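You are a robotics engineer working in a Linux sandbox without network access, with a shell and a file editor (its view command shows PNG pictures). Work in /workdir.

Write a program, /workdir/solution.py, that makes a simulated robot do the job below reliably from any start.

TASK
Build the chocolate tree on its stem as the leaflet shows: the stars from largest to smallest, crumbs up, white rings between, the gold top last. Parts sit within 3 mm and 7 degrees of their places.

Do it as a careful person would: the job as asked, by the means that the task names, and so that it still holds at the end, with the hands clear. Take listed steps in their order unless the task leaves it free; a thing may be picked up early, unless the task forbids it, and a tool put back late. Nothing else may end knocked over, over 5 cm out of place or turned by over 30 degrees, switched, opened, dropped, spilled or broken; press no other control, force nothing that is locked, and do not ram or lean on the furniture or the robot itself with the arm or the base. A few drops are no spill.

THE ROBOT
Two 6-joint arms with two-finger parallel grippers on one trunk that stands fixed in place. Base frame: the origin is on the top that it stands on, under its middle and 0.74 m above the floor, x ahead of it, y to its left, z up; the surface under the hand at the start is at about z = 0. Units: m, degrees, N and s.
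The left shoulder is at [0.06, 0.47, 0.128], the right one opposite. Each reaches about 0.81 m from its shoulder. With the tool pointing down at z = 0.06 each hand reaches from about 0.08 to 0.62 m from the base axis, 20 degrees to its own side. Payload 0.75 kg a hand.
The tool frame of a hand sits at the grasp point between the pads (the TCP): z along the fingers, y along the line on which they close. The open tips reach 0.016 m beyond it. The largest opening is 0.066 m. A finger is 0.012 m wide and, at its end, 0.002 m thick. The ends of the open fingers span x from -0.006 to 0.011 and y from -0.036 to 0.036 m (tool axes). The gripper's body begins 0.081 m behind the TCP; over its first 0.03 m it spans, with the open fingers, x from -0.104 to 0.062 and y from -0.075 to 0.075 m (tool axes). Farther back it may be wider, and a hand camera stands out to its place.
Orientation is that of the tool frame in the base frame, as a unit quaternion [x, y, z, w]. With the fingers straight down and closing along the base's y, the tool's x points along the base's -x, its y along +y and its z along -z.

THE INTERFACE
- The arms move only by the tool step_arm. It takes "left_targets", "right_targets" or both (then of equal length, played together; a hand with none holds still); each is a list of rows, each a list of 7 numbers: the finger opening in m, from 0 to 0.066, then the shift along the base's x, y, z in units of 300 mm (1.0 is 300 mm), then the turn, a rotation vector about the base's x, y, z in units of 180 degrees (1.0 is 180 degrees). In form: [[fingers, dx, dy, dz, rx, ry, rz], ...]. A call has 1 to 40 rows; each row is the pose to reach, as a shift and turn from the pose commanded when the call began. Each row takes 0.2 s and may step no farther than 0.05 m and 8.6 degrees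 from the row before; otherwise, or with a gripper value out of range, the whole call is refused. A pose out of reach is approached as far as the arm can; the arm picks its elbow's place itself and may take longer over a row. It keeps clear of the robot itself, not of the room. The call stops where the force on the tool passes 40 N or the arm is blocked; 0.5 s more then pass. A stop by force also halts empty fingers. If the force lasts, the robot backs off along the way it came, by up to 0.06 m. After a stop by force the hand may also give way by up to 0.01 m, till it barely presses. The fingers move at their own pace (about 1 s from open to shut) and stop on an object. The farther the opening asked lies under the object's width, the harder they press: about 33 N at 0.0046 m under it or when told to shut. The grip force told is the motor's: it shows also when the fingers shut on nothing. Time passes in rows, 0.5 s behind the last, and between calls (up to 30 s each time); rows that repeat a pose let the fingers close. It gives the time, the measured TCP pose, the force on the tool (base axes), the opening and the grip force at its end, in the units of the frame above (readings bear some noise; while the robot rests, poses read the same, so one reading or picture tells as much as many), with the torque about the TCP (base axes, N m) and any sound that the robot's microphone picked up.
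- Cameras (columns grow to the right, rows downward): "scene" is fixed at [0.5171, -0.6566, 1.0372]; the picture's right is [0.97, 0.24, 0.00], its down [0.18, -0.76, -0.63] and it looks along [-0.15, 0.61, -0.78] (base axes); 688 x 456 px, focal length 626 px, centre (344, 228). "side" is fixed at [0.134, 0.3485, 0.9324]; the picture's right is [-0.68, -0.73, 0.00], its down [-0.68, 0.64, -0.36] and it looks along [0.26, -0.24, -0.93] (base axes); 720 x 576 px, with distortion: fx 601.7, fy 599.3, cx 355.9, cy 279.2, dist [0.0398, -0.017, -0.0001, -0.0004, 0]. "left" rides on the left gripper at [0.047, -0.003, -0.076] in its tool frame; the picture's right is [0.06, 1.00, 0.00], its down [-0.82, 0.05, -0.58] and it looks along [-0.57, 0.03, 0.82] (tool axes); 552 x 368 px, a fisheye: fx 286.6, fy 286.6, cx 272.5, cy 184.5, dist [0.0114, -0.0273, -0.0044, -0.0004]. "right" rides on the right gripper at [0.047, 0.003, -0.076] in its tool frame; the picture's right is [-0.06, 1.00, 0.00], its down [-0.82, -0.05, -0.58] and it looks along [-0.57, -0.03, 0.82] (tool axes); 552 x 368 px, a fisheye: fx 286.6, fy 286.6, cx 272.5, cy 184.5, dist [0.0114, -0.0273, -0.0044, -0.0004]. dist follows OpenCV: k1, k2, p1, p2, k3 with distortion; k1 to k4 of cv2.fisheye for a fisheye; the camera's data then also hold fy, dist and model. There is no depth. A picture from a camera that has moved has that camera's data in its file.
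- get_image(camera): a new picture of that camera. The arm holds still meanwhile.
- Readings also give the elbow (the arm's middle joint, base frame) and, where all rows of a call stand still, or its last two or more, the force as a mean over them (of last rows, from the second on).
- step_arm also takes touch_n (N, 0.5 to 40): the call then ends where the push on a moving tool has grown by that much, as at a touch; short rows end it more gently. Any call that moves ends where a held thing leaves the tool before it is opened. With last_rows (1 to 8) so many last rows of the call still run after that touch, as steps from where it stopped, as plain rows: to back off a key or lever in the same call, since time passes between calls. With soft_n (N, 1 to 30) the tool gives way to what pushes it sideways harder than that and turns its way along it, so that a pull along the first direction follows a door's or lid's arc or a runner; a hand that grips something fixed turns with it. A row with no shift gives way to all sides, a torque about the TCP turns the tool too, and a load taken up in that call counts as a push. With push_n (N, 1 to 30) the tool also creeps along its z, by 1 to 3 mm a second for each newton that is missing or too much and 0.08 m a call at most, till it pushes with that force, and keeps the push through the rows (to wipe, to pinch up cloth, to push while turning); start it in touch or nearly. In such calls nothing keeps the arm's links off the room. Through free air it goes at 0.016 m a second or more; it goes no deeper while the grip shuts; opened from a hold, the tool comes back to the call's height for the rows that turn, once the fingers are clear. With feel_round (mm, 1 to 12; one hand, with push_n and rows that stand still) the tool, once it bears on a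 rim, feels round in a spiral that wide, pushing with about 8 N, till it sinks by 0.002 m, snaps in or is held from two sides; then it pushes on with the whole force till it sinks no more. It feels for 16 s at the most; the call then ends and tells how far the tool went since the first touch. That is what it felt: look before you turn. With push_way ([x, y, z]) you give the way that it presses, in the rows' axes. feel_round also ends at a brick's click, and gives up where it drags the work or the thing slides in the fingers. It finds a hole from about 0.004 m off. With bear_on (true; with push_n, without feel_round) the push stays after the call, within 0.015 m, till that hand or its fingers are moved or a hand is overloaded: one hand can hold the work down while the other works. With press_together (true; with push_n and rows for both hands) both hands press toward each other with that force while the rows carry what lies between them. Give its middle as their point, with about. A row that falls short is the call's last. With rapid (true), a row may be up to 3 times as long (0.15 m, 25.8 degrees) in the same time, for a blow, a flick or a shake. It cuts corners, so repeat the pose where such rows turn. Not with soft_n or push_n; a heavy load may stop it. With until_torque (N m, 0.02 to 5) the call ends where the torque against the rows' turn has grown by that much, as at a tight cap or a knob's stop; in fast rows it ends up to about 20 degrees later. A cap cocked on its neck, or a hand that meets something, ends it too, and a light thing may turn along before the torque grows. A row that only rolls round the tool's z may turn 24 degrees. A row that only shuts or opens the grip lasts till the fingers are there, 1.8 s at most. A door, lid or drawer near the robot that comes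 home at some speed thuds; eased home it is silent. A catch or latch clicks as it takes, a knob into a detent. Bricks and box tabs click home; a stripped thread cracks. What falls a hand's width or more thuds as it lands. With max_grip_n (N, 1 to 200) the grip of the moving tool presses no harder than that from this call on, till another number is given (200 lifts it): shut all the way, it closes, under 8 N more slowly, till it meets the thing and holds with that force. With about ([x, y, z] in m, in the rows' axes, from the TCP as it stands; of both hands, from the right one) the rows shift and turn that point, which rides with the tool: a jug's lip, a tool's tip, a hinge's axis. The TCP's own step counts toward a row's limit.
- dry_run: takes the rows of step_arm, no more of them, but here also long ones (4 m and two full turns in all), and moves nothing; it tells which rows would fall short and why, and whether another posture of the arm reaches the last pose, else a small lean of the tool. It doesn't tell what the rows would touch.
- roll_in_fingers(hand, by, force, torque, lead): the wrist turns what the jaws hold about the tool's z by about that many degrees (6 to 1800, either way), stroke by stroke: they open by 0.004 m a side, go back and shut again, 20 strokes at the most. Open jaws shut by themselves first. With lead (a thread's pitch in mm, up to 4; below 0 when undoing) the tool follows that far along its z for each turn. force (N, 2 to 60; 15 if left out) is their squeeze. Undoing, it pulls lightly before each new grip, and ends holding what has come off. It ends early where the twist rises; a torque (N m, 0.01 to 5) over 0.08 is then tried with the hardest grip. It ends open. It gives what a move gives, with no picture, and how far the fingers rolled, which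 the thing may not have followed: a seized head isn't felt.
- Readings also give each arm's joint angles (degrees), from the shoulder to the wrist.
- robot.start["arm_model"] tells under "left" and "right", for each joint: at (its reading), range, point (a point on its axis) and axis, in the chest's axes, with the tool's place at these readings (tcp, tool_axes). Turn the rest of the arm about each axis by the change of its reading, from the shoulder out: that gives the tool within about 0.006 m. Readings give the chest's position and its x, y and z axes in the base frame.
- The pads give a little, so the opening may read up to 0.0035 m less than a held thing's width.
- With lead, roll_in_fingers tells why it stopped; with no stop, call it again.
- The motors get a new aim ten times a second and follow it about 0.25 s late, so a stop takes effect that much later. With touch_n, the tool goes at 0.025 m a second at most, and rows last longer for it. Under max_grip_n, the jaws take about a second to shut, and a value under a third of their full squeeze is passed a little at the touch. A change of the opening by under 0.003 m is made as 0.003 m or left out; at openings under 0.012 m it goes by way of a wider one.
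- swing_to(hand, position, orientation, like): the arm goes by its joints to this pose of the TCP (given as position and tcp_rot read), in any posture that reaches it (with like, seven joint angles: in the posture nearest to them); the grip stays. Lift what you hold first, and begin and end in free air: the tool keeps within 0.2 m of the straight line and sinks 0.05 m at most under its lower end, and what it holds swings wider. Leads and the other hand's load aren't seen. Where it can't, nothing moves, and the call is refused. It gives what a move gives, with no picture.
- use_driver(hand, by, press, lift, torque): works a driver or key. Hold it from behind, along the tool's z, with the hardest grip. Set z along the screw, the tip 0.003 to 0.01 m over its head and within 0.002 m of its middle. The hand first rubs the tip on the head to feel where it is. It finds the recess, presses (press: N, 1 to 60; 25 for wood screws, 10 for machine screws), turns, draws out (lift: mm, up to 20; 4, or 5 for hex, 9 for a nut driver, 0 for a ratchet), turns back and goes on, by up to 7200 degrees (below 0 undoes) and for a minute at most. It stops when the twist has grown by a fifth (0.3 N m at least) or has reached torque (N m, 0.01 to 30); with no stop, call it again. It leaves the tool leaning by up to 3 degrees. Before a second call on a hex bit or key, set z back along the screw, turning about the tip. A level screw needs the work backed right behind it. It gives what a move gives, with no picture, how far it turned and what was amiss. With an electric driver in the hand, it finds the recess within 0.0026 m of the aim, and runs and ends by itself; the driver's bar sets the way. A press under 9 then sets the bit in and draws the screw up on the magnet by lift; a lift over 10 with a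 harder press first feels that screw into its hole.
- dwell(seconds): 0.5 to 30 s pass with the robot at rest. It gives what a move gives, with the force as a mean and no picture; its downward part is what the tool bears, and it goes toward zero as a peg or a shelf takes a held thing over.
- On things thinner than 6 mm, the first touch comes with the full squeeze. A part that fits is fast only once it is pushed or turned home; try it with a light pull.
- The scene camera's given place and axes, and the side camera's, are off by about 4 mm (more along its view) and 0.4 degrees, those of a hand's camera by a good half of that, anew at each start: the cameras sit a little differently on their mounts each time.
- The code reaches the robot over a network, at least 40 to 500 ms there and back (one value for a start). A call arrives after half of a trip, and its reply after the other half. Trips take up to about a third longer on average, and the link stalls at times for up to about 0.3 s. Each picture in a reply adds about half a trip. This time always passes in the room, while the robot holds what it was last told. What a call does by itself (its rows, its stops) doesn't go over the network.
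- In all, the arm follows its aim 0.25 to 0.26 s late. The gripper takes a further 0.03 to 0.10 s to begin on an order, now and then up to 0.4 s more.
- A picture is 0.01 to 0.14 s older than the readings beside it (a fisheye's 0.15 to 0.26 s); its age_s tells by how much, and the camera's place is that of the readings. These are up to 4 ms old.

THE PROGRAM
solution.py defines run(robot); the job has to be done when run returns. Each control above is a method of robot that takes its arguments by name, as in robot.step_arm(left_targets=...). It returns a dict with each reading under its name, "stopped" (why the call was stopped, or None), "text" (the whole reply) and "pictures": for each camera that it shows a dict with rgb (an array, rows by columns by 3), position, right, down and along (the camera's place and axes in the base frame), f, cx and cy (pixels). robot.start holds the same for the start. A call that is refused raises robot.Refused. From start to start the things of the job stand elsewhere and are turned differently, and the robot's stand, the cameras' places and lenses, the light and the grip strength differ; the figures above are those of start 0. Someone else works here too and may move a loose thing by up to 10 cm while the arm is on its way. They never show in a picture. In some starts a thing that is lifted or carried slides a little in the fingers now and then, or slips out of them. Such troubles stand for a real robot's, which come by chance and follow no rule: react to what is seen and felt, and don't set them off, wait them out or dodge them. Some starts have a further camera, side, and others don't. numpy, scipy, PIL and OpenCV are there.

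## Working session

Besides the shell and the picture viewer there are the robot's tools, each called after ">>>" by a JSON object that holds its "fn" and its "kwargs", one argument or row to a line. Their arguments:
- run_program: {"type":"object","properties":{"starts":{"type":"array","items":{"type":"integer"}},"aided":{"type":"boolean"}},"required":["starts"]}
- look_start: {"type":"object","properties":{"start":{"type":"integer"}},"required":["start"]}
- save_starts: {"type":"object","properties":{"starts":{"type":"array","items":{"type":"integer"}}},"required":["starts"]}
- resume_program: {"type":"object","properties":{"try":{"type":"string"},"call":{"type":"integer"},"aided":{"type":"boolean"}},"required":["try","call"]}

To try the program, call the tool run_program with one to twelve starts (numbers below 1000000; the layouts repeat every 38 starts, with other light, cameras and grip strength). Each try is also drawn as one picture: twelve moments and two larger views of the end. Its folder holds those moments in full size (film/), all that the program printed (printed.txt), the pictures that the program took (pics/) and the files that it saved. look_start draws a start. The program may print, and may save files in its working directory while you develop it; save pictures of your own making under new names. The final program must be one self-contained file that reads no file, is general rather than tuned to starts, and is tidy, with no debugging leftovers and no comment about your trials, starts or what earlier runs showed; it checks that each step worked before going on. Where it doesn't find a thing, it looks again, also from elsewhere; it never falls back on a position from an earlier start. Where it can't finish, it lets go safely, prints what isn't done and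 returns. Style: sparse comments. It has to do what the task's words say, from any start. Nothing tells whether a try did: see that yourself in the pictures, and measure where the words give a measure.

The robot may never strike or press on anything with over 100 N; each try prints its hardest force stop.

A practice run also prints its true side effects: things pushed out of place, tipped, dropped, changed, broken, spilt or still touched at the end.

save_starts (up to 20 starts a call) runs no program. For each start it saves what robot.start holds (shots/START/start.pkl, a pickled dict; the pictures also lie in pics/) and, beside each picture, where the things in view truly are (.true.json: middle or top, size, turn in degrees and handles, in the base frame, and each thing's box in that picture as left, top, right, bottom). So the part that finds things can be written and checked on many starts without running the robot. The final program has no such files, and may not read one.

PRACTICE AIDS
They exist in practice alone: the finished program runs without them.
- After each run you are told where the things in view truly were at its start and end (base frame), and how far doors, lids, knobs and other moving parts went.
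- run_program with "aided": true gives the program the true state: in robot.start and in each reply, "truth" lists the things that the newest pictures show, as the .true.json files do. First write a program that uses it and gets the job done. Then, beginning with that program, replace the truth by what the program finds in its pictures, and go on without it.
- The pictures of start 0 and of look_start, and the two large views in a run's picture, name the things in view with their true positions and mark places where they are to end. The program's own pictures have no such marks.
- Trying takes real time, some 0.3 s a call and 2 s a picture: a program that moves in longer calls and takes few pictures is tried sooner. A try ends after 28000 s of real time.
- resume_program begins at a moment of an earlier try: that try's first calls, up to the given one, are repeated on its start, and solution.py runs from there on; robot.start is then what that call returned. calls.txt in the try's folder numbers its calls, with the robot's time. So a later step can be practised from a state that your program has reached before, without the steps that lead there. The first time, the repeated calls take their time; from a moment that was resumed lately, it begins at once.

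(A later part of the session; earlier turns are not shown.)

```bash
cd /workdir; cat runs/008_start2/log.txt; ls runs/008_start2/pics | head -8; ls runs/008_start2/pics | tail -3; grep -v '#' runs/008_start3/log.txt
```

```text
    6 TRUTH chocolate tree stem [0.16, -0.004, 0.073] -79.0 0
   52 calib 3 6 rms [1.1 1.6 1.5 0.2 0.1 0.1] max [1.8 2.2 2.3 0.3 0.1 0.2]
  128 calib 8 16 rms [1.4 1.8 2.  0.2 0.2 0.1] max [3.  3.3 6.1 0.4 0.4 0.2]
  128 map [('white ring', [300.0, 86.0, -1.0, -0.0]), ('white ring', [308.0, -44.0, 0.0, 0.0]), ('large star', [181.0, -166.0, -0.0, 50.0]), ('largest star', [126.0, 159.0, 0.0, 36.0]), ('white ring', [241.0, 153.0, -0.0, -0.0]), ('smallest star', [303.0, 276.0, -1.0, 42.0]), ('small star', [190.0, -288.0, -0.0, -2.0]), ('medium star', [160.0, 302.0, -2.0, 17.0]), ('white ring', [277.0, -240.0, -1.0, 0.0]), ('gold top', [298.0, -300.0, 4.0, 120.0])]
  128 bearings [array([-0.2, -0.1, -0.4, -0.3,  2.1,  2.5]), array([ 0.1, -1.2,  1. ,  1.9, -1.2, -1. ])] tree [155.8  -3.6   0.    0.    0.  100.9] leaflet [360.3 -30.2   2.6  -0.2   0.5   5.3]
  128 PLAN call 57 largest star left tilt 10 cost 0.0 [126.3 158.8] False
  163    settle [ 0.4  0.1  0.7  0.2 -0.1 -0.1]
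  163    #19 see_part c1 n309 s0.93 [ 0.3 -0.   0.8 -0.  -0.2  0.1]
  164    grip 0.028 0.0279 0.0
  166    #20 see_part c1 n168 s0.83 [ 0.1 -0.   0.  -0.  -0.1  0. ]
  168    #21 see_part c1 n170 s0.81 [ 0.   0.1  0.6  0.   0.  -0. ]
  169    grip 0.0 0.0147 32.8
  171    #22 see_held c1 n98 s0.87 [-4.1 -1.7 -0.2 -0.7 -0.1  0. ]
  171  held off nominal [ 1.6  0.4  1.2  0.2 -0.7  0.4]
  178    #23 see_tree c2 n234 s1.00 [ 1.  -0.6 -0.2  0.1  0.1 -0. ]
  178    #23 see_held c1 n84 s0.92 [-0.1 -0.1 -0.1 -0.  -0.  -0.1]
  178   part in tree [  8.9   0.2 174.9  -0.2  -0.1 179.9] F [-0.2  1.9  0.7]
  181    settle [-0.3  0.2  0.4 -0.3 -0.3 -0.1]
  181    #24 see_tree c2 n253 s0.98 [ 0.5 -0.2 -0.1 -0.  -0.  -0. ]
  181    #24 see_held c1 n82 s0.82 [-0.  -0.1 -0.1 -0.  -0.  -0.1]
  181   part in tree [  0.4   0.6 154.6  -0.2   0.3 179.9] F [-0.5 -1.2  4. ]
  183    #25 see_tree c2 n252 s1.00 [-0.1 -0.2  0.1 -0.  -0.   0.1]
  183    #25 see_held c1 n74 s0.82 [ 0.1 -0.6  0.4 -0.4 -0.  -0.1]
  183   part in tree [  -0.7    0.6  140.6    0.3    0.4 -179.9] F [-0.9  1.1  7.6]
  185    #26 see_tree c2 n254 s0.98 [-0.3 -0.2  0.  -0.   0.3 -0.1]
  185    #26 see_held c1 n73 s0.79 [ 0.1 -0.2 -0.  -0.1  0.1  0.1]
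  185   part in tree [  -0.4    0.6  110.3    0.     0.1 -179.8] F [-0.5 -1.   3.8]
  188    #27 see_tree c2 n295 s0.91 [ 0.1 -0.4  0.5 -0.  -0.4 -0. ]
  188    #27 see_held c1 n61 s0.72 [-0.1  0.2 -0.3  0.1  0.  -0.1]
  188   part in tree [   0.8   -0.1   85.4    0.3    0.  -179.9] F [-0.4 -1.6  3.4]
  190    #28 see_tree c2 n300 s0.94 [ 0.1 -0.3 -0.2  0.   0.   0.1]
  190    #28 see_held c1 n55 s0.42 [ 0.  -0.3  0.   0.1  0.  -0.2]
  190   part in tree [  0.1  -0.1  59.9   0.1  -0.3 179.3] F [ 0.4 -1.3  4.1]
  193    #29 see_tree c2 n250 s0.89 [-0.2  0.6  0.3  0.1 -0.  -0. ]
  193    #29 see_held c1 n83 s0.90 [-0.1  0.7  0.2 -0.4 -0.1  0.1]
  193   part in tree [   0.3   -0.3   33.1    0.1    0.3 -179.9] F [-0.1 -1.5  3.8]
  194    #30 see_tree c2 n254 s0.86 [ 0.2  0.   0.1 -0.1 -0.1 -0. ]
  194    #30 see_held c1 n78 s0.88 [-0.   0.1  0.1 -0.1 -0.   0. ]
  194   part in tree [   0.4   -0.5   30.7   -0.2    0.1 -179.5] F [-0.6  2.8  6.6]
  196    grip 0.03 0.0296 0.1
  204    #31 inspect c2 n231 s0.95 [ 0.7 -0.3 -1.5  0.   0.   0. ]
  204    #31 inspect c1 n142 s0.96 [ 0.6  0.3  2.4  0.  -0.   0.1]
  204  INSPECT None [   0.2   -0.6   30.4   -0.    -0.  -179.4] tree [157.7  -5.2  -0.9   0.   -0.1 100.9]
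  204 PLAN call 95 white ring left tilt -6 cost 0.0 [240.6 153.3] False
  217    settle [ 0.1 -0.  -0.7  0.1 -0.  -0.3]
  217    #33 see_part c3 n91 s1.00 [-0.1  0.4  1.5 -0.   0.   0. ]
  219    grip 0.042 0.0418 0.1
  220    #34 see_part c3 n102 s1.00 [ 0.1 -0.2  0.1  0.  -0.   0. ]
  222    #35 see_part c3 n106 s0.99 [ 0.1 -0.   0.3  0.  -0.   0. ]
  224    grip 0.0 0.0262 33.6
  225    #36 see_held c3 n71 s0.97 [-0.1 -0.  -0.3 -0.1 -0.2  0.3]
  225  held off nominal [ 1.1 -0.   1.3  0.1 -0.2  0.1]
  232    #37 see_tree c2 n232 s0.96 [-1.   1.8  1.1  0.2  0.1 -0.2]
  232    #37 see_held c3 n68 s0.93 [ 0.   0.1 -0.  -0.  -0.   0. ]
  232   part in tree [ 48.5  -0.2 174.7  -0.1   0.4 179.9] F [0.2 0.3 1.9]
  238    settle [-3.3 -0.5 -7.3  0.7  0.4 -0.6]
  238    #38 see_tree c2 n339 s0.86 [-0.2  0.6  0.7  0.1  0.  -0. ]
  238    #38 see_held c3 n69 s1.00 [ 0.  -0.   0.1 -0.  -0.   0. ]
  238   part in tree [ -0.    3.2 146.2   0.2  -0.6 179.4] F [  5.1 -21.    4.1]
  242    settle [-1.8 -0.5  0.6 -0.2  0.   0.2]
  242    #39 see_tree c2 n341 s0.86 [-0.  -0.5  0.3 -0.   0.1  0.1]
  242    #39 see_held c3 n70 s1.00 [-0.  0.  0. -0.  0. -0.]
  242   part in tree [   0.3    1.9  154.3   -0.     0.2 -179.9] F [  5.7 -22.1   4.2]
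  247    settle [ 1.6  0.  -2.1  0.  -0.2  0.1]
  247    #40 see_tree c2 n319 s0.86 [ 0.5  0.7 -0.3  0.1 -0.1 -0.1]
  247    #40 see_held c3 n68 s1.00 [-0.  0.  0. -0. -0.  0.]
  247   part in tree [  -0.8   -1.4  152.2   -0.1    0.1 -179.8] F [  4.4 -19.5   3.1]
  251    settle [-1.2 -0.3 -0.2 -0.1  0.1  0.1]
  251    #41 see_tree c2 n341 s0.87 [-0.4 -0.2 -0.   0.  -0.   0.1]
  251    #41 see_held c3 n68 s1.00 [-0.  0.  0. -0. -0. -0.]
  251   part in tree [   0.2    0.7  153.9    0.1    0.1 -180. ] F [  3.7 -21.7   5.3]
  254    #42 see_tree c2 n320 s0.87 [ 0.  -0.1 -0.2 -0.  -0.  -0.1]
  254    #42 see_held c3 n71 s1.00 [ 0. -0. -0. -0.  0.  0.]
  254   part in tree [   1.1    0.1  139.9    0.2    0.2 -179.9] F [  3.9 -17.5   3.6]
  256    #43 see_tree c2 n373 s0.78 [ 0.1 -0.3  0.1 -0.2 -0.1  0.1]
  256    #43 see_held c3 n56 s0.98 [-0.  0. -0. -0. -0. -0.]
  256   part in tree [   0.6    0.   112.1    0.1    0.3 -179.9] F [  3.2 -14.3   2.9]
  259    #44 see_tree c2 n425 s0.78 [-0.4 -0.   0.2  0.   0.2  0. ]
  259    #44 see_held c3 n52 s0.87 [-0.  -0.  -0.1 -0.  -0.  -0. ]
  259   part in tree [  0.5  -0.   93.9  -0.2   0.9 179.9] F [1.5 0.7 4.8]
  259 TROUBLE call 130 the white ring does not go down the stem
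  259 real 373.0045790672302 cpu 21.961892466 pics 44 calls 130
000_left.json
000_left.png
000_right.json
000_right.png
000_scene.json
000_scene.png
000_side.json
000_side.png
158_left.png
160_left.json
160_left.png
    6 TRUTH chocolate tree stem [0.219, -0.019, 0.073] -99.0 0
   50 calib 3 6 rms [0.5 1.  0.4 0.2 0.1 0.1] max [0.7 1.4 0.6 0.3 0.1 0.2]
  137 calib 9 18 rms [1.2 1.5 0.8 0.2 0.3 0.1] max [2.8 2.9 1.7 0.4 0.7 0.4]
  137 map [('largest star', [239.0, 137.0, -1.0, 27.0]), ('white ring', [354.0, -60.0, 0.0, -0.0]), ('large star', [242.0, -176.0, -1.0, 30.0]), ('white ring', [346.0, 141.0, -1.0, -0.0]), ('white ring', [324.0, 212.0, -1.0, -0.0]), ('white ring', [383.0, -181.0, 1.0, -0.0]), ('medium star', [158.0, 302.0, -2.0, 41.0]), ('smallest star', [276.0, 344.0, -1.0, 30.0]), ('small star', [111.0, -315.0, -0.0, 56.0]), ('gold top', [307.0, -304.0, 4.0, 68.0])]
  137 bearings [array([ 0.8,  0.1,  0.1, -5. ,  1.7, -1.6]), array([ 1.7,  0.3, -0.4, -1.4, -2.5, -0.3])] tree [220.5 -15.5   0.    0.    0.   81.6] leaflet [394.6  71.3   0.8   0.    0.2   3.5]
  137 PLAN call 63 largest star left tilt 10 cost 0.4 [238.5 137.3] False
  178    settle [-0.5  0.2  1.5 -0.1  0.2 -0. ]
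  180    grip 0.028 0.0281 0.1
  184    grip 0.0 0.0148 24.8
  186  held off nominal [ 0.5 -0.   0.2 -0.7 -0.4 -0. ]
  195   part in tree [  10.9   -4.   174.7    0.1   -0.5 -179.6] F [-1.6  2.7  1.5]
  200    settle [-1.  -0.3  0.4 -0.2 -0.  -0.1]
  200   part in tree [ -1.1   0.9 153.5  -0.2  -0.5 179.9] F [ 0.9 -1.8  3.9]
  206    settle [-0.3  0.2  0.8 -0.3 -0.1  0.2]
  206   part in tree [  -0.1    0.4  154.6   -0.3    0.1 -179.9] F [ 0.9 -2.3  4.2]
  208   part in tree [ -0.1   0.  138.9   0.   -0.4 179.3] F [ 0.3 -0.6  5.2]
  210   part in tree [   0.7    0.6  111.6   -0.3   -0.2 -179.8] F [ 1.6 -1.8  5. ]
  212   part in tree [  -0.2   -0.1   85.2   -0.1   -0.2 -179.7] F [1.3 0.3 5.1]
  215   part in tree [   0.    -0.    60.9    0.1    0.  -180. ] F [ 1.  -2.1  4.5]
  217   part in tree [ -0.1   0.3  33.2   0.3   0.4 179.7] F [ 0.2 -2.   4.4]
  218   part in tree [   0.1   -0.5   30.6    0.1    0.4 -179.9] F [ 3.3 -3.   5.9]
  220    grip 0.03 0.0299 0.1
  229  INSPECT None [   0.4   -0.7   30.1   -0.4    0.  -179.8] tree [220.5 -16.7  -1.6   0.1   0.2  81.7]
  229 PLAN call 106 white ring left tilt 0 cost 0.5 [324.4 212.2] False
  244    settle [-1.1  1.2  0.5  0.3  0.1  0. ]
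  250    settle [ 0.5  0.4 -0.4  0.1  0.1 -0.1]
  252    grip 0.042 0.0418 0.0
  256    grip 0.0 0.0259 24.7
  258  held off nominal [ 0.2  0.   1.2  0.1 -0.4 -0.3]
  265   part in tree [  45.2   13.9  165.1    0.6   -1.  -159.5] F [  6.1 -18.4   3.8]
  270    settle [ 0.6  0.9  1.8 -0.1  0.3 -0.1]
  270   part in tree [   0.8   -0.7  155.7    0.4    0.3 -160.2] F [  7.5 -21.8   5. ]
  275    settle [ 0.9 -1.2 -2.7  0.1  0.   0.2]
  275   part in tree [  -0.9   -0.9  151.4    0.     0.  -159.8] F [  8.5 -22.5   4.9]
  279    settle [-0.4 -0.7  0.5 -0.2 -0.2 -0. ]
  279   part in tree [  -0.6    0.3  154.3   -0.2    0.3 -160. ] F [  8.2 -23.7   5. ]
  281   part in tree [   1.2    0.2  139.3    0.    -0.  -160.2] F [  6.8 -20.    4.3]
  283   part in tree [   1.     0.6  109.5    0.1   -0.  -160.5] F [  6.7 -19.7   2.8]
  286   part in tree [   0.8    0.7   87.5   -0.3    0.6 -160. ] F [  5.1 -13.2   1.9]
  288   part in tree [   0.4    0.    65.    -0.3    0.3 -160.2] F [-0.6  1.2  4. ]
  288 TROUBLE call 144 the white ring does not go down the stem
  288 real 408.4871094226837 cpu 24.979070108 pics 48 calls 144
```

```bash
cd /workdir; ls; wc -l src/*.py; cat src/a_geometry.py src/b_vision.py
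```

```text
__pycache__
dev
pics
runs
shots
solution.py
src
start0
  160 src/a_geometry.py
  148 src/b_vision.py
  171 src/c_find.py
  191 src/d_arm.py
  342 src/e_job.py
   99 src/z_debug.py
 1111 total
"""Builds the chocolate tree: each part is found, gripped and threaded under the eye of a hand camera."""
from dataclasses import dataclass

import cv2
import numpy as np
from scipy.ndimage import gaussian_filter1d
from scipy.optimize import least_squares
from scipy.spatial.transform import Rotation

MM = 0.001
DEG = np.pi / 180
inv = np.linalg.inv
norm = np.linalg.norm


# ---------------------------------------------------------------- geometry

def pose(position=(0, 0, 0), rotation=np.eye(3)):
    T = np.eye(4)
    T[:3, :3], T[:3, 3] = rotation, position
    return T


def shift(x=0.0, y=0.0, z=0.0):
    return pose((x, y, z))


def twist(x):
    return pose(x[:3], cv2.Rodrigues(np.array(x[3:], float))[0])


def turn(x=0.0, y=0.0, z=0.0):
    return twist((0, 0, 0, x, y, z))


def flat(x, y, yaw, z=0.0):
    return shift(x, y, z) @ turn(z=yaw)


def rotvec(T):
    return Rotation.from_matrix(T[:3, :3]).as_rotvec()


def gap(a, b):
    """The shift and the turn, in base axes, that take pose a to pose b."""
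    return np.r_[b[:3, 3] - a[:3, 3], rotvec(b @ inv(a))]


def apply(T, points):
    return points @ T[:3, :3].T + T[:3, 3]


def wrap(angle, period=2 * np.pi):
    return (angle + period / 2) % period - period / 2


def yaw_of(T):
    return np.arctan2(-T[0, 1], T[1, 1])


def lean_of(T):
    return np.arccos(np.clip(T[2, 2], -1, 1))


def apart(a, b):
    return norm(a[:2, 3] - b[:2, 3])


def spread(x, y, z, rx, ry, rz):
    """Standard deviations of a pose, given in millimetres and degrees."""
    return np.array([x * MM, y * MM, z * MM, rx * DEG, ry * DEG, rz * DEG])


# ---------------------------------------------------------------- the things, as convex pieces

TABLE, CHOCOLATE, RED, WHITE, GOLD, BLACK = range(6)
FINGERTIP = np.array([.0037, 0, .017])
STEM_TIP = .146
DOME_TOP = .028


def lathe(profile, sides=36):
    a = np.linspace(0, 2 * np.pi, sides, endpoint=False)
    return np.vstack([np.c_[r * np.cos(a), r * np.sin(a), np.full(sides, z)] for r, z in profile])


def prism(outline, low, high):
    return np.array([(x, y, z) for z in (low, high) for x, y in outline])


def moved(T, pieces):
    return [(colour, apply(T, corners)) for colour, corners in pieces]


@dataclass(eq=False)
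class Kind:
    name: str
    pieces: list
    radius: float
    height: float
    period: float = 0.0     # it looks the same after this turn; 0 if round
    pinch: tuple = (0, 0, 0)  # where the fingertips go, in its own frame
    width: float = 0.0      # across the fingers there
    opening: float = 0.0
    tilts: tuple = ()       # of the hand, best first


def star(name, radius, pinch, width, opening, tilts):
    shoulder = radius - .009
    bar = prism([(radius, 0), (shoulder, .008), (-shoulder, .008),
                 (-radius, 0), (-shoulder, -.008), (shoulder, -.008)], 0, .010)
    pieces = [(CHOCOLATE, apply(turn(z=k * 60 * DEG), bar)) for k in range(3)]
    return Kind(name + ' star', pieces, radius, .010, 60 * DEG, (pinch, 0, .002), width, opening, tilts)


def gold_top():
    point = np.array([(x, y, z) for y in (-.0044, .0044)
                      for x, z in ((0, 0), (.006, .0083), (0, .0206), (-.006, .0083))])
    pieces = [(GOLD, lathe([(.011, 0), (.011, .015), (.0045, .022)]))]
    pieces += [(GOLD, apply(shift(z=.030) @ turn(y=k * 72 * DEG), point)) for k in range(5)]
    return Kind('gold top', pieces, .020, .051, 180 * DEG, (0, 0, .025), .009, .030, (-8, 0, 8, 16))


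def stem(low, high=STEM_TIP):
    heights = [z for z in (low, .140, high) if low <= z <= high]
    profile = [(np.interp(z, (.140, STEM_TIP), (.005, .002)), z) for z in heights]
    return [(CHOCOLATE, lathe(profile, 20))] if high > low + .002 else []


def fingers(opening, length=1.0):
    """The fingers in the tool frame, from their tips back; the root covers all that lies behind it."""
    tip = np.array([(8.5, 0, 17), (8.5, 3, 17), (-1.1, 0, 17), (-1.1, 3, 17)])
    root = np.array([(24.5, 7.4, -60), (24.5, 33.8, -60), (-28.6, 7.4, -60), (-28.6, 90, -60)])
    wedge = np.vstack([tip, tip + (root - tip) * length]) * MM + (0, opening / 2, 0)
    return [(BLACK, wedge), (BLACK, wedge * (1, -1, 1))]


STAND = Kind('stem', [(RED, prism([(.065, .065), (-.065, .065), (-.065, -.065), (.065, -.065)], .001, .010)),
                      (CHOCOLATE, lathe([(.034, .010), (.034, .0155), (.025, .0285)]))], .092, .010, 90 * DEG)

# The leaflet is known by its two red prints; its frame is at the middle of its foot.
LEAFLET_SLOPE = 63 * DEG
LEAFLET = Kind('leaflet', moved(turn(y=-LEAFLET_SLOPE), [
    (RED, prism([(.0185, -.155), (.0875, -.155), (.0875, -.0865), (.0185, -.0865)], 0, .0001)),
    (RED, prism([(.035, .076), (.0185, .036), (.041, .0075), (.054, .045)], 0, .0001))]), .21, .265)

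# The big stars are held by an arm, so that the stem passes in front of the hand; the small ones between arms.
LARGEST = star('largest', .058, -.042, .016, .028, (10, 18))
LARGE = star('large', .050, -.037, .016, .028, (4, 12, 20))
MEDIUM = star('medium', .042, -.032, .016, .026, (4, 12, 20))
SMALL = star('small', .034, 0, .052, .066, (-8, 0, 8, 16))
SMALLEST = star('smallest', .027, 0, .043, .062, (-8, 0, 8, 16))
STARS = (LARGEST, LARGE, MEDIUM, SMALL, SMALLEST)
RING = Kind('white ring', [(WHITE, lathe([(.014, 0), (.014, .012)]))],
            .014, .012, 0.0, (0, 0, .003), .028, .042, (-6, 0, 8, 16, 26))
TOP = gold_top()

# The leaflet's order, each part with its turn against the plate's left-right axis.
ORDER = [(LARGEST, 0), (RING, 0), (LARGE, 30), (RING, 0), (MEDIUM, 0),
         (RING, 0), (SMALL, 30), (RING, 0), (SMALLEST, 0), (TOP, 0)]


# ---------------------------------------------------------------- pictures

SHADES = np.array([(1, 1, 1), (.10, .06, .06), (.50, .05, .06), (1.0, .95, .65), (.55, .30, .03), (.04, .04, .04)])


def contrast(inner, outer):
    """Weights on linear RGB that rise by about one from the outer colour to the inner."""
    pair = {inner, outer}
    step = SHADES[inner] - SHADES[outer]
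    weights = step
    if pair == {WHITE, TABLE}:
        weights = np.array([1, .6, -1.6])
    elif pair == {RED, TABLE}:
        weights = np.array([.4, -1, -.3])
    elif pair == {CHOCOLATE, RED}:
        weights = np.array([1, -.5, -.5])
    return weights / (weights @ step)


CONTRAST = np.array([[contrast(a, b) if a != b else np.zeros(3) for b in range(6)] for a in range(6)])


@dataclass
class Fit:
    pose: np.ndarray
    score: float    # share of the expected outline that was found
    points: int


class View:
    """A fisheye picture, balanced to the table's white, and the pose it was taken from."""

    def __init__(self, picture, tool, mount, opening):
        self.focal = np.array([picture['f'], picture.get('fy', picture['f'])])
        self.centre = np.array([picture['cx'], picture['cy']])
        self.dist = picture['dist']
        rgb = np.asarray(picture['rgb'], np.float32)
        blue = rgb[..., 2]
        low, high = np.percentile(blue, (75, 95))
        self.rgb = rgb / rgb[(blue >= low) & (blue <= high)].mean(0)
        self.linear = self.rgb ** 2.2
        rows, cols = np.indices(blue.shape)
        self.rim = np.hypot(cols - self.centre[0], rows - self.centre[1]) > 275
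        self.rim[:2] = self.rim[-2:] = self.rim[:, :2] = self.rim[:, -2:] = True
        self.mount, self.opening = mount, opening
        self.stand_at(tool)

    def stand_at(self, tool):
        self.tool = tool
        self.eye = (tool @ self.mount)[:3, 3]
        self.to_camera = inv(tool @ self.mount)
        self.blocked = self.rim.astype(np.uint8)
        for _, corners in moved(tool, fingers(self.opening)):
            self.paint(self.blocked, self.outline(corners)[1], 1)

    def project(self, points):
        p = apply(self.to_camera, points)
        r = np.hypot(p[..., 0], p[..., 1]) + 1e-12
        angle = np.arctan2(r, p[..., 2])
        bent = angle * np.polyval([*self.dist[3::-1], 1], angle ** 2)
        return p[..., :2] * (bent / r)[..., None] * self.focal + self.centre

    def outline(self, corners, step=2.5):
        """Points along a convex piece's outline: in space, in the picture, and their outward normals."""
        rays = corners - self.eye
        ahead = (rays / norm(rays, axis=1)[:, None]).mean(0)
        across = np.cross(self.to_camera[1, :3], ahead)
        plane = np.c_[rays @ across, rays @ np.cross(ahead, across)] / np.maximum(rays @ ahead, 1e-4)[:, None]
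        order = cv2.convexHull(plane.astype(np.float32), returnPoints=False)[:, 0]
        hull = corners[np.r_[order, order[0]]]
        length = np.r_[0, np.cumsum(norm(np.diff(self.project(hull), axis=0), axis=1))]
        count = max(12, int(length[-1] / step))
        t = np.interp((np.arange(count) + .5) * length[-1] / count, length, np.arange(len(hull)))
        i = t.astype(int)
        side = hull[i + 1] - hull[i]
        points = hull[i] + side * (t - i)[:, None]
        pixels = self.project(points)
        along = self.project(points + side * 1e-3) - pixels
        return points, pixels, np.c_[along[:, 1], -along[:, 0]] / (norm(along, axis=1)[:, None] + 1e-12)

    @staticmethod
    def paint(image, pixels, value):
        cv2.fillPoly(image, [np.round(pixels * 16).astype(np.int32)], int(value), shift=4)

    @staticmethod
    def at(image, pixels):
        i = np.clip(np.round(pixels).astype(int), 0, (image.shape[1] - 1, image.shape[0] - 1))
        return image[i[..., 1], i[..., 0]]

    def expected_edges(self, pieces, others):
        """The parts of the pieces' outline that show against another colour."""
        scene = pieces + others
        outlines = [self.outline(corners) for _, corners in scene]
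        order = np.argsort([corners[:, 2].mean() for _, corners in scene])
        layers = np.zeros(self.rim.shape, np.uint8)
        for layer, k in enumerate(order, 1):
            self.paint(layers, outlines[k][1], layer)
        layers[self.blocked > 0] = len(scene) + 1
        colours = np.array([TABLE, *(scene[k][0] for k in order), BLACK])
        found = []
        for layer, k in enumerate(order, 1):
            if k < len(pieces):
                points, pixels, normals = outlines[k]
                inner, near, far = (self.at(layers, pixels + d * normals) for d in (-2, 1.5, 4))
                keep = ((near < layer) & (far < layer) & (colours[near] == colours[far])
                        & (colours[near] != scene[k][0]) & (colours[inner] == scene[k][0]))
                found.append((points[keep], pixels[keep], normals[keep], CONTRAST[scene[k][0], colours[near[keep]]]))
        return [np.concatenate(column) for column in zip(*found)]

    def find_edges(self, pixels, normals, weights, reach):
        """How far out along each normal the edge lies, and how strong it is."""
        t = np.arange(-reach - 2.5, reach + 2.6, .5)
        line = pixels[:, None] + normals[:, None] * t[:, None]
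        sideways = (normals[:, ::-1] * (-1, 1))[:, None]
        colours = sum(cv2.remap(self.linear, np.float32(line + k * sideways), None, cv2.INTER_LINEAR,
                                borderMode=cv2.BORDER_REPLICATE) for k in (-1, 0, 1)) / 3
        slope = -2 * gaussian_filter1d(np.einsum('ijk,ik->ij', colours, weights), 1.6, axis=1, order=1)
        slope /= np.maximum(gaussian_filter1d(colours[..., 0], 8, axis=1), .15)
        slope[self.at(self.blocked, line) > 0] = 0
        slope, t = slope[:, 4:-4], t[4:-4]
        peak = 1 + np.argmax((slope * np.exp(-.3 * (t / reach) ** 2))[:, 1:-1], axis=1)
        before, top, after = (slope[np.arange(len(peak)), peak + k] for k in (-1, 0, 1))
        return t[peak] + np.clip(.25 * (before - after) / np.minimum(before - 2 * top + after, -1e-9), -.5, .5), top

    def fit(self, pieces, guess, sigma, reach=8.0, others=()):
        """Moves the pieces from the guessed pose, as far as sigma allows, till their outline lies on the picture's."""
        x = np.zeros(6)
        reaches = [*np.geomspace(reach, 2.5, 2 + int(np.log(reach / 2.5) / .35)), 2.5]
        for reach in reaches:
            T = guess @ twist(x)
            points, pixels, normals, weights = self.expected_edges(moved(T, pieces), list(others))
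            if len(points) < 8:
                return Fit(guess, 0.0, 0)
            offsets, strength = self.find_edges(pixels, normals, weights, reach)
            edges, points = pixels + normals * offsets[:, None], apply(inv(T), points)

            def misses(x):
                return ((self.project(apply(guess @ twist(x), points)) - edges) * normals).sum(1)

            slopes = np.column_stack([(misses(x + 1e-6 * e) - misses(x)) / 1e-6 for e in np.eye(6)])
            for _ in range(3):
                miss = misses(x)
                trust = np.clip(strength / .15, 0, 1) / (1 + (miss / max(.7, reach / 4)) ** 2)
                x = x - np.linalg.solve(slopes.T @ (slopes * trust[:, None]) + np.diag(sigma ** -2.0),
                                        slopes.T @ (trust * miss) + x / sigma ** 2)
        return Fit(guess @ twist(x), float(np.mean((abs(misses(x)) < 1) & (strength > .06))), len(points))
```

```bash
cd /workdir; cat src/c_find.py src/d_arm.py
```

```text
    def true_mount(self):
        """The camera's pose in the tool frame, told by where the fingertips show."""
        self.blocked = self.rim.astype(np.uint8)
        tool, whole = self.tool, moved(self.tool, fingers(self.opening))
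        for reach in (14, 5):
            tool = self.fit(fingers(self.opening, .45), tool, spread(3, 3, 3, .2, .2, .2), reach, whole).pose
            whole = moved(tool, fingers(self.opening))
        self.stand_at(self.tool)
        return inv(tool) @ self.tool @ self.mount


# ---------------------------------------------------------------- finding things

@dataclass(eq=False)
class Thing:
    kind: Kind
    pose: np.ndarray
    score: float = 1.0


class Overhead:
    """A view redrawn as a map of the table."""
    CELL = .002

    def __init__(self, view, middle, half):
        self.view = view
        ticks = np.arange(-half, half, self.CELL)
        x, y = np.meshgrid(middle[0] + ticks, middle[1] + ticks)
        self.points = np.dstack([x, y, np.full_like(x, .008)])
        pixels = np.float32(view.project(self.points))
        rays = self.points - view.eye
        self.valid = (view.at(view.blocked, pixels) == 0) & (norm(rays[..., :2], axis=2) < -1.5 * rays[..., 2])
        self.valid = np.float32(cv2.erode(np.uint8(self.valid), np.ones((3, 3))))
        r, g, b = cv2.split(cv2.remap(cv2.GaussianBlur(view.rgb, (0, 0), .6), pixels, None, cv2.INTER_LINEAR) + .02)
        self.light = np.log(r)
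        self.red = (r > 1.9 * g) & (r > .3) & (self.valid > 0)
        self.gold = (g > 1.7 * b) & (r > .3) & (r > g) & (r < 1.8 * g) & (self.valid > 0)
        self.cream = np.clip(np.log((r + g) / 2 / b), -.1, .3) * (r < 1.3 * g)

    def disc(self, radius, size):
        n = int(size / self.CELL)
        return np.float32(np.hypot(*np.mgrid[-n:n + 1, -n:n + 1]) * self.CELL <= radius)

    def likeness(self, image, shapes, window):
        """For each shape, its correlation with the image at each place, and the contrast it finds there."""
        def total(values, mask):
            return cv2.filter2D(values * self.valid, -1, mask, borderType=cv2.BORDER_CONSTANT)

        count = np.maximum(total(np.float32(1), window), 1)
        mean = total(image, window) / count
        scatter = np.sqrt(np.maximum(total(image ** 2, window) / count - mean ** 2, 1e-5))
        seen = count > .7 * window.sum()
        for shape in shapes:
            share = np.clip(total(np.float32(1), shape) / count, .05, .95)
            step = seen * (total(image, shape) / count - mean * share) / (share * (1 - share))
            yield step * np.sqrt(share * (1 - share)) / scatter, step

    def peaks(self, score, least):
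        rows, cols = np.nonzero((score == cv2.dilate(score, np.ones((13, 13)))) & (score > least))
        return sorted(zip(rows, cols), key=lambda cell: -score[cell])[:8]

    def blobs(self, mask, bridge, least, most):
        mask = cv2.morphologyEx(np.uint8(mask), cv2.MORPH_OPEN, np.ones((2, 2)))
        count, labels = cv2.connectedComponents(cv2.dilate(mask, np.uint8(self.disc(bridge / 2, bridge / 2))))
        found = (self.points[labels * mask == k][:, :2] for k in range(1, count))
        return [points for points in found if least < len(points) * self.CELL ** 2 < most]

    def star_guesses(self, kind):
        window = self.disc(kind.radius + .005, kind.radius + .005)
        yaws, shapes = np.arange(0, 60, 7.5) * DEG, []
        for yaw in yaws:
            shapes.append(np.zeros_like(window))
            for _, corners in moved(turn(z=yaw), kind.pieces):
                View.paint(shapes[-1], corners[:6, :2] * .95 / self.CELL + len(window) // 2, 1)
        scores = np.array([np.where(step > .25, like, 0) for like, step in self.likeness(-self.light, shapes, window)])
        return [[flat(*self.points[cell][:2], yaws[scores[:, cell[0], cell[1]].argmax()])]
                for cell in self.peaks(scores.max(0), .62)]

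    def ring_guesses(self):
        hole, body, window = (self.disc(radius, .021) for radius in (.005, .014, .021))
        (like, step), = self.likeness(self.cream, [body - hole], window - hole)
        (_, depth), = self.likeness(-self.light, [hole], self.disc(.011, .021))
        score = np.where((step > .04) & (cv2.dilate(depth, np.ones((3, 3))) > .1), like, 0)
        return [[flat(*self.points[cell][:2], 0)] for cell in self.peaks(score, .5)]

    def raised(self, blob, height):
        """Where a blob's middle is if it lies at this height."""
        eye = self.view.eye
        return eye[:2] + (blob.mean(0) - eye[:2]) * (eye[2] - height) / (eye[2] - .008)

    def top_guesses(self):
        return [[flat(*self.raised(blob, .024), yaw * DEG) for yaw in range(0, 180, 30)]
                for blob in self.blobs(self.gold, .008, .0003, .004)]

    def leaflet_guesses(self):
        square = LEAFLET.pieces[0][1].mean(0)
        return [[flat(*self.raised(blob, square[2]), yaw * DEG) @ shift(*-square[:2]) for yaw in (-15, 0, 15)]
                for blob in self.blobs(self.red, .012, .0006, .008)]

    def stand_guesses(self):
        boxes = [cv2.minAreaRect(np.float32(blob)) for blob in self.blobs(self.red, .024, .002, .025)]
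        return [[flat(*middle, angle * DEG)] for middle, sides, angle in boxes if .09 < min(sides) and max(sides) < .18]

    def guesses(self, kind):
        """For each place where the kind seems to be, some poses to begin a fit with."""
        if kind in STARS:
            return self.star_guesses(kind)
        return {RING: self.ring_guesses, TOP: self.top_guesses, STAND: self.stand_guesses,
                LEAFLET: self.leaflet_guesses}[kind]()


def find_parts(view, kinds, near=None, within=.45):
    """The loose parts of these kinds that the view shows on the table."""
    overhead = Overhead(view, view.eye if near is None else near[:3, 3], within + .06 * (near is not None))
    found = []
    for kind in kinds:
        for guesses in overhead.guesses(kind):
            if near is not None and apart(guesses[0], near) > within:
                continue
            reach = 3 + view.focal[0] * .005 / norm(guesses[0][:3, 3] - view.eye)
            fits = [view.fit(kind.pieces, guess, spread(6, 6, 3, .4, .4, 12 if kind.period else .01), reach)
                    for guess in guesses]
            best = max(fits, key=lambda fit: fit.score)
            if best.score > .6 and best.points > 14 and abs(best.pose[2, 3]) < .015:
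                found.append(Thing(kind, best.pose, best.score))
    found.sort(key=lambda thing: -thing.score)
    return [thing for k, thing in enumerate(found) if all(apart(thing.pose, other.pose) > .02 for other in found[:k])]


def find_leaflet(views):
    fits = []
    for view in views:
        for guesses in Overhead(view, view.eye, .45).guesses(LEAFLET):
            fits += [view.fit(LEAFLET.pieces, guess, spread(20, 20, 2, .4, .4, 12), 14) for guess in guesses]
    fits = [fit for fit in fits if fit.score > .65 and fit.points > 40]
    return max(fits, key=lambda fit: fit.points * (fit.score - .5)).pose if fits else None


class Tree:
    """The stem on its plate with the parts that are on it. Its x axis runs from right to left."""

    def __init__(self):
        self.pose = None
        self.stack = []     # things, posed in the tree's frame

    def height(self):
        return DOME_TOP + sum(thing.kind.height for thing in self.stack)

    def seat(self):
        return flat(0, 0, ORDER[len(self.stack)][1] * DEG, self.height())

    def pieces(self, around=None):
        """Its shape; a part around the stem, posed in the tree's frame, hides a stretch of that."""
        pieces = STAND.pieces + [piece for thing in self.stack for piece in moved(thing.pose, thing.kind.pieces)]
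        if around is None:
            return pieces + stem(self.height())
        low = around.pose[2, 3]
        return pieces + stem(self.height(), min(low, STEM_TIP)) + stem(low + around.kind.height)

    def find(self, view, others=()):
        """Its pose wherever the view shows it, or None."""
        former = 90 * DEG if self.pose is None else yaw_of(self.pose)
        fits = []
        for guess, in Overhead(view, view.eye, .45).guesses(STAND):
            fit = Fit(flat(*guess[:2, 3], former + wrap(yaw_of(guess) - former, STAND.period)), 0, 0)
            for reach in (20, 8):
                fit = view.fit(self.pieces(), fit.pose, spread(20, 20, 20, 4, 4, 8), reach, others)
            if fit.score > .7 and fit.points > 100 and lean_of(fit.pose) < 10 * DEG and abs(fit.pose[2, 3]) < .05:
                fits.append(fit)
        return max(fits, key=lambda fit: fit.score).pose if fits else None


# ---------------------------------------------------------------- the arms

JOINTS = [0, 1, 3, 4, 5, 6]
PLAY = np.array([1.0, 2.0, 2.0, 1.6, 1.6, 1.6]) * DEG
OPEN = .066
CRUISE = .200   # fingertips' height on the way from place to place


class Trouble(Exception):
    """A step did not go as it should."""


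def hand(position, heading, tilt):
    """The tool's pose with its fingertips at this position; the camera looks along the heading."""
    return shift(*position) @ turn(z=heading) @ turn(y=np.pi - tilt) @ shift(*-FINGERTIP)


def grasp(kind, tilt):
    return hand(kind.pinch, 0, tilt * DEG)


def gripper_points(opening):
    """Points on the underside of the gripper, in the tool frame."""
    def grid(xs, ys, zs):
        return np.array(np.meshgrid(xs, ys, zs)).reshape(3, -1).T

    points = [grid(np.linspace(-.025, .025, 3), np.linspace(-.075, .075, 11), [-.081, -.11]),
              grid(np.linspace(-.104, -.06, 4), np.linspace(-.03, .03, 5), [-.10, -.14]),
              grid([.04, .062], [-.018, 0, .018], [-.07, -.10])]
    points += [corners[np.abs(corners[:, 1]) < opening / 2 + .035] for _, corners in fingers(opening, .15)]
    return np.vstack(points + [grid([-.029, 0, .025], [-opening / 2 - .025, opening / 2 + .025], [-.05])])


class Arm:
    """One arm with its camera. Its poses are true ones: the readings with the joints' offsets allowed for."""

    def __init__(self, robot, name):
        self.robot, self.name = robot, name
        model, chest = robot.start['arm_model'][name], np.array(robot.start['chest position'])
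        self.axes, self.pivots = np.array(model['axis'])[JOINTS], np.array(model['point'])[JOINTS] + chest
        self.zero, self.limits = np.radians(model['at'])[JOINTS], np.radians(model['range'])[JOINTS]
        self.tool_at_zero = pose(model['tcp'] + chest, Rotation.from_matrix(np.transpose(model['tool_axes'])).as_matrix())
        self.side = np.sign(self.pivots[0, 1])
        self.heading = -50 * DEG * self.side
        self.offsets = np.zeros(6)
        self.grip = OPEN
        self.held = None    # a thing, posed in the tool frame
        self.take(robot.start)
        picture = robot.start['pictures'][name]
        axes = Rotation.from_matrix(np.column_stack([picture[key] for key in ('right', 'down', 'along')]))
        self.mount = inv(self.reading) @ pose(picture['position'], axes.as_matrix())

    def take(self, reply):
        rotation = Rotation.from_quat(reply[self.name + '_tcp_rot']).as_matrix()
        self.reading = pose(reply[self.name + '_position'], rotation)
        self.opening = reply[self.name + '_gripper_width']
        self.joints = np.radians(reply[self.name + '_joint angles'])[JOINTS]
        self.joints = self.solve(self.reading, self.joints)

    @property
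    def tool(self):
        return self.chain(self.joints + self.offsets)[0]

    def chain(self, joints):
        """The tool's pose and its Jacobian."""
        T, axes, pivots = np.eye(4), [], []
        for axis, pivot, angle in zip(self.axes, self.pivots, joints - self.zero):
            axes.append(T[:3, :3] @ axis)
            pivots.append(apply(T, pivot))
            link = turn(*axis * angle)
            link[:3, 3] = pivot - link[:3, :3] @ pivot
            T = T @ link
        T = T @ self.tool_at_zero
        return T, np.c_[np.cross(axes, T[:3, 3] - pivots), axes].T

    def bearing(self, T):
        return np.arctan2(*(T[:3, 3] - self.pivots[0])[1::-1])

    def solve(self, T, joints=None):
        """Joint angles that bring the tool as near to T as they can."""
        if joints is None:
            swing = self.bearing(T) - self.bearing(self.tool_at_zero)
            roll = self.heading_of(T) - self.heading_of(self.tool_at_zero) - swing
            joints = self.zero + (swing * self.axes[0, 2], 0, 0, 0, 0, roll * self.axes[5, 2])
        for _ in range(25):
            reached, jacobian = self.chain(joints)
            step = np.linalg.solve(jacobian.T @ jacobian + 1e-5 * np.eye(6), jacobian.T @ gap(reached, T))
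            joints = np.clip(joints + step / max(1, abs(step).max() / .4), *self.limits.T)
            if abs(step).max() < 1e-4:
                break
        return joints

    def heading_of(self, T):
        return self.heading + wrap(yaw_of(T) - self.heading)

    def strain(self, T):
        """How awkward the pose is for this arm; infinite if it is out of reach."""
        joints = self.solve(T)
        room = np.minimum(joints - self.offsets - self.limits[:, 0], self.limits[:, 1] - joints + self.offsets)
        if norm(gap(self.chain(joints)[0], T)) > .002 or room.min() < 4 * DEG or joints[2] < 12 * DEG:
            return np.inf
        _, _, elbow, _, pitch, roll = joints / DEG
        return (roll / 90) ** 2 + (max(0, 45 - elbow) / 15) ** 2 + (max(0, 35 - pitch) / 10) ** 2

    def way(self, a, b, pace):
        """Poses from a to b, easing in and out; the wrist turns the way that keeps it in range."""
        start, swing = self.heading_of(a), self.heading_of(b) - self.heading_of(a)
        lean = rotvec(turn(z=-start - swing) @ b @ inv(turn(z=-start) @ a))
        count = int(max(norm(b[:3, 3] - a[:3, 3]) / pace, (abs(swing) + norm(lean)) / (5 * DEG))) + 2
        return [pose(a[:3, 3] + t * (b - a)[:3, 3], (turn(z=start + t * swing) @ turn(*t * lean) @ turn(z=-start) @ a)[:3, :3])
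                for t in .5 - .5 * np.cos(np.pi * np.arange(1, count + 1) / count)]

    def play_rows(self, rows, **options):
        try:
            reply = self.robot.step_arm(**{self.name + '_targets': np.array(rows, float).tolist()}, **options)
        except self.robot.Refused as refusal:
            raise Trouble(f'the {self.name} arm refused a move: {refusal}')
        self.take(reply)
        if reply['stopped'] and 'touch_n' not in options:
            raise Trouble(f'the {self.name} arm stopped: {reply["stopped"]}')

    def follow(self, waypoints, pace, **options):
        """Goes through the given joint readings, in straight lines."""
        path = [self.reading]
        for joints in waypoints:
            path += self.way(path[-1], self.chain(joints)[0], pace)
        path.append(path[-1])
        for k in range(0, len(path) - 1, 30):
            self.play_rows([[self.grip, *gap(path[k], T) / np.repeat((.3, np.pi), 3)] for T in path[k + 1:k + 31]],
                           **options)

    def move(self, *goals, pace=.028, **options):
        self.follow([self.solve(T) - self.offsets for T in goals], pace, **options)

    def settle(self, T, tries=1):
        """Comes to T with every joint turning as it does on the way down, so that its play is taken up."""
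        joints = self.solve(T) - self.offsets
        down = np.linalg.solve(self.chain(joints)[1], (0, 0, -.010, 0, 0, 0))
        run_up = np.where(down > -.03 * DEG, 1, -1) * np.maximum(abs(down), PLAY)
        for _ in range(tries):
            self.follow([joints - run_up, joints], .008)
            if norm(gap(self.tool, T)[:3]) < .001:
                break

    def within_reach(self, T):
        """T, drawn in toward the shoulder if the arm would be near straight."""
        wrist = apply(T, apply(inv(self.tool_at_zero), self.pivots[4])) - self.pivots[1]
        longest = .975 * (norm(self.pivots[2] - self.pivots[1]) + norm(self.pivots[4] - self.pivots[2]))
        most = np.sqrt(max(longest ** 2 - wrist[2] ** 2, 0))
        return shift(*wrist[:2] * min(0, most / norm(wrist[:2]) - 1)) @ T

    def lifted(self, T, height):
        """The pose above T with the fingertips at least this high."""
        rise = height - apply(T, FINGERTIP)[2]
        return self.within_reach(shift(z=rise) @ T) if rise > 0 else T

    def set_grip(self, opening, **options):
        self.grip = opening
        self.play_rows([[opening, 0, 0, 0, 0, 0, 0]] * 2, **options)

    def look(self):
        picture = self.robot.get_image(camera=self.name)['pictures'][self.name]
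        view = View(picture, self.tool, self.mount, self.opening)
        view.joints = self.joints
        return view

    def watching(self, point, heading, tilt, height):
        """The pose, with the fingertips at this height, that shows the point clear of the fingers."""
        T = hand((0, 0, height), heading, tilt * DEG)
        eye, ray = (T @ self.mount)[:3, 3], T[:3, :3] @ (-.34, 0, .94)
        return shift(*(point - eye - ray * (point[2] - eye[2]) / ray[2])) @ T


def calibrate(sightings):
    """Finds the joints' offsets from sightings (arm, view, the tree's pose in it) and returns the tree's pose."""
    arms = list(dict.fromkeys(arm for arm, _, _ in sightings))
    seen = [(arms.index(arm), view.joints, inv(view.tool) @ T) for arm, view, T in sightings]

    def misses(x):
        offsets = x[3:].reshape(-1, 6)
        gaps = [gap(arms[k].chain(joints + offsets[k])[0], flat(*x[:3]) @ inv(T)) for k, joints, T in seen]
        return np.r_[(gaps / spread(2, 2, 2, .4, .4, .5)).ravel(), (offsets / DEG / (2, 2, 2, 5, 5, 5)).ravel()]

    first = np.median([(*T[:2, 3], yaw_of(T)) for _, _, T in sightings], axis=0)
    x = least_squares(misses, np.r_[first, np.zeros(6 * len(arms))], loss='soft_l1', x_scale=.01).x
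    x = least_squares(misses, x, loss='cauchy', f_scale=2, x_scale=.01).x
    for arm, offsets in zip(arms, x[3:].reshape(-1, 6)):
        arm.offsets = offsets
    return flat(*x[:3])
```

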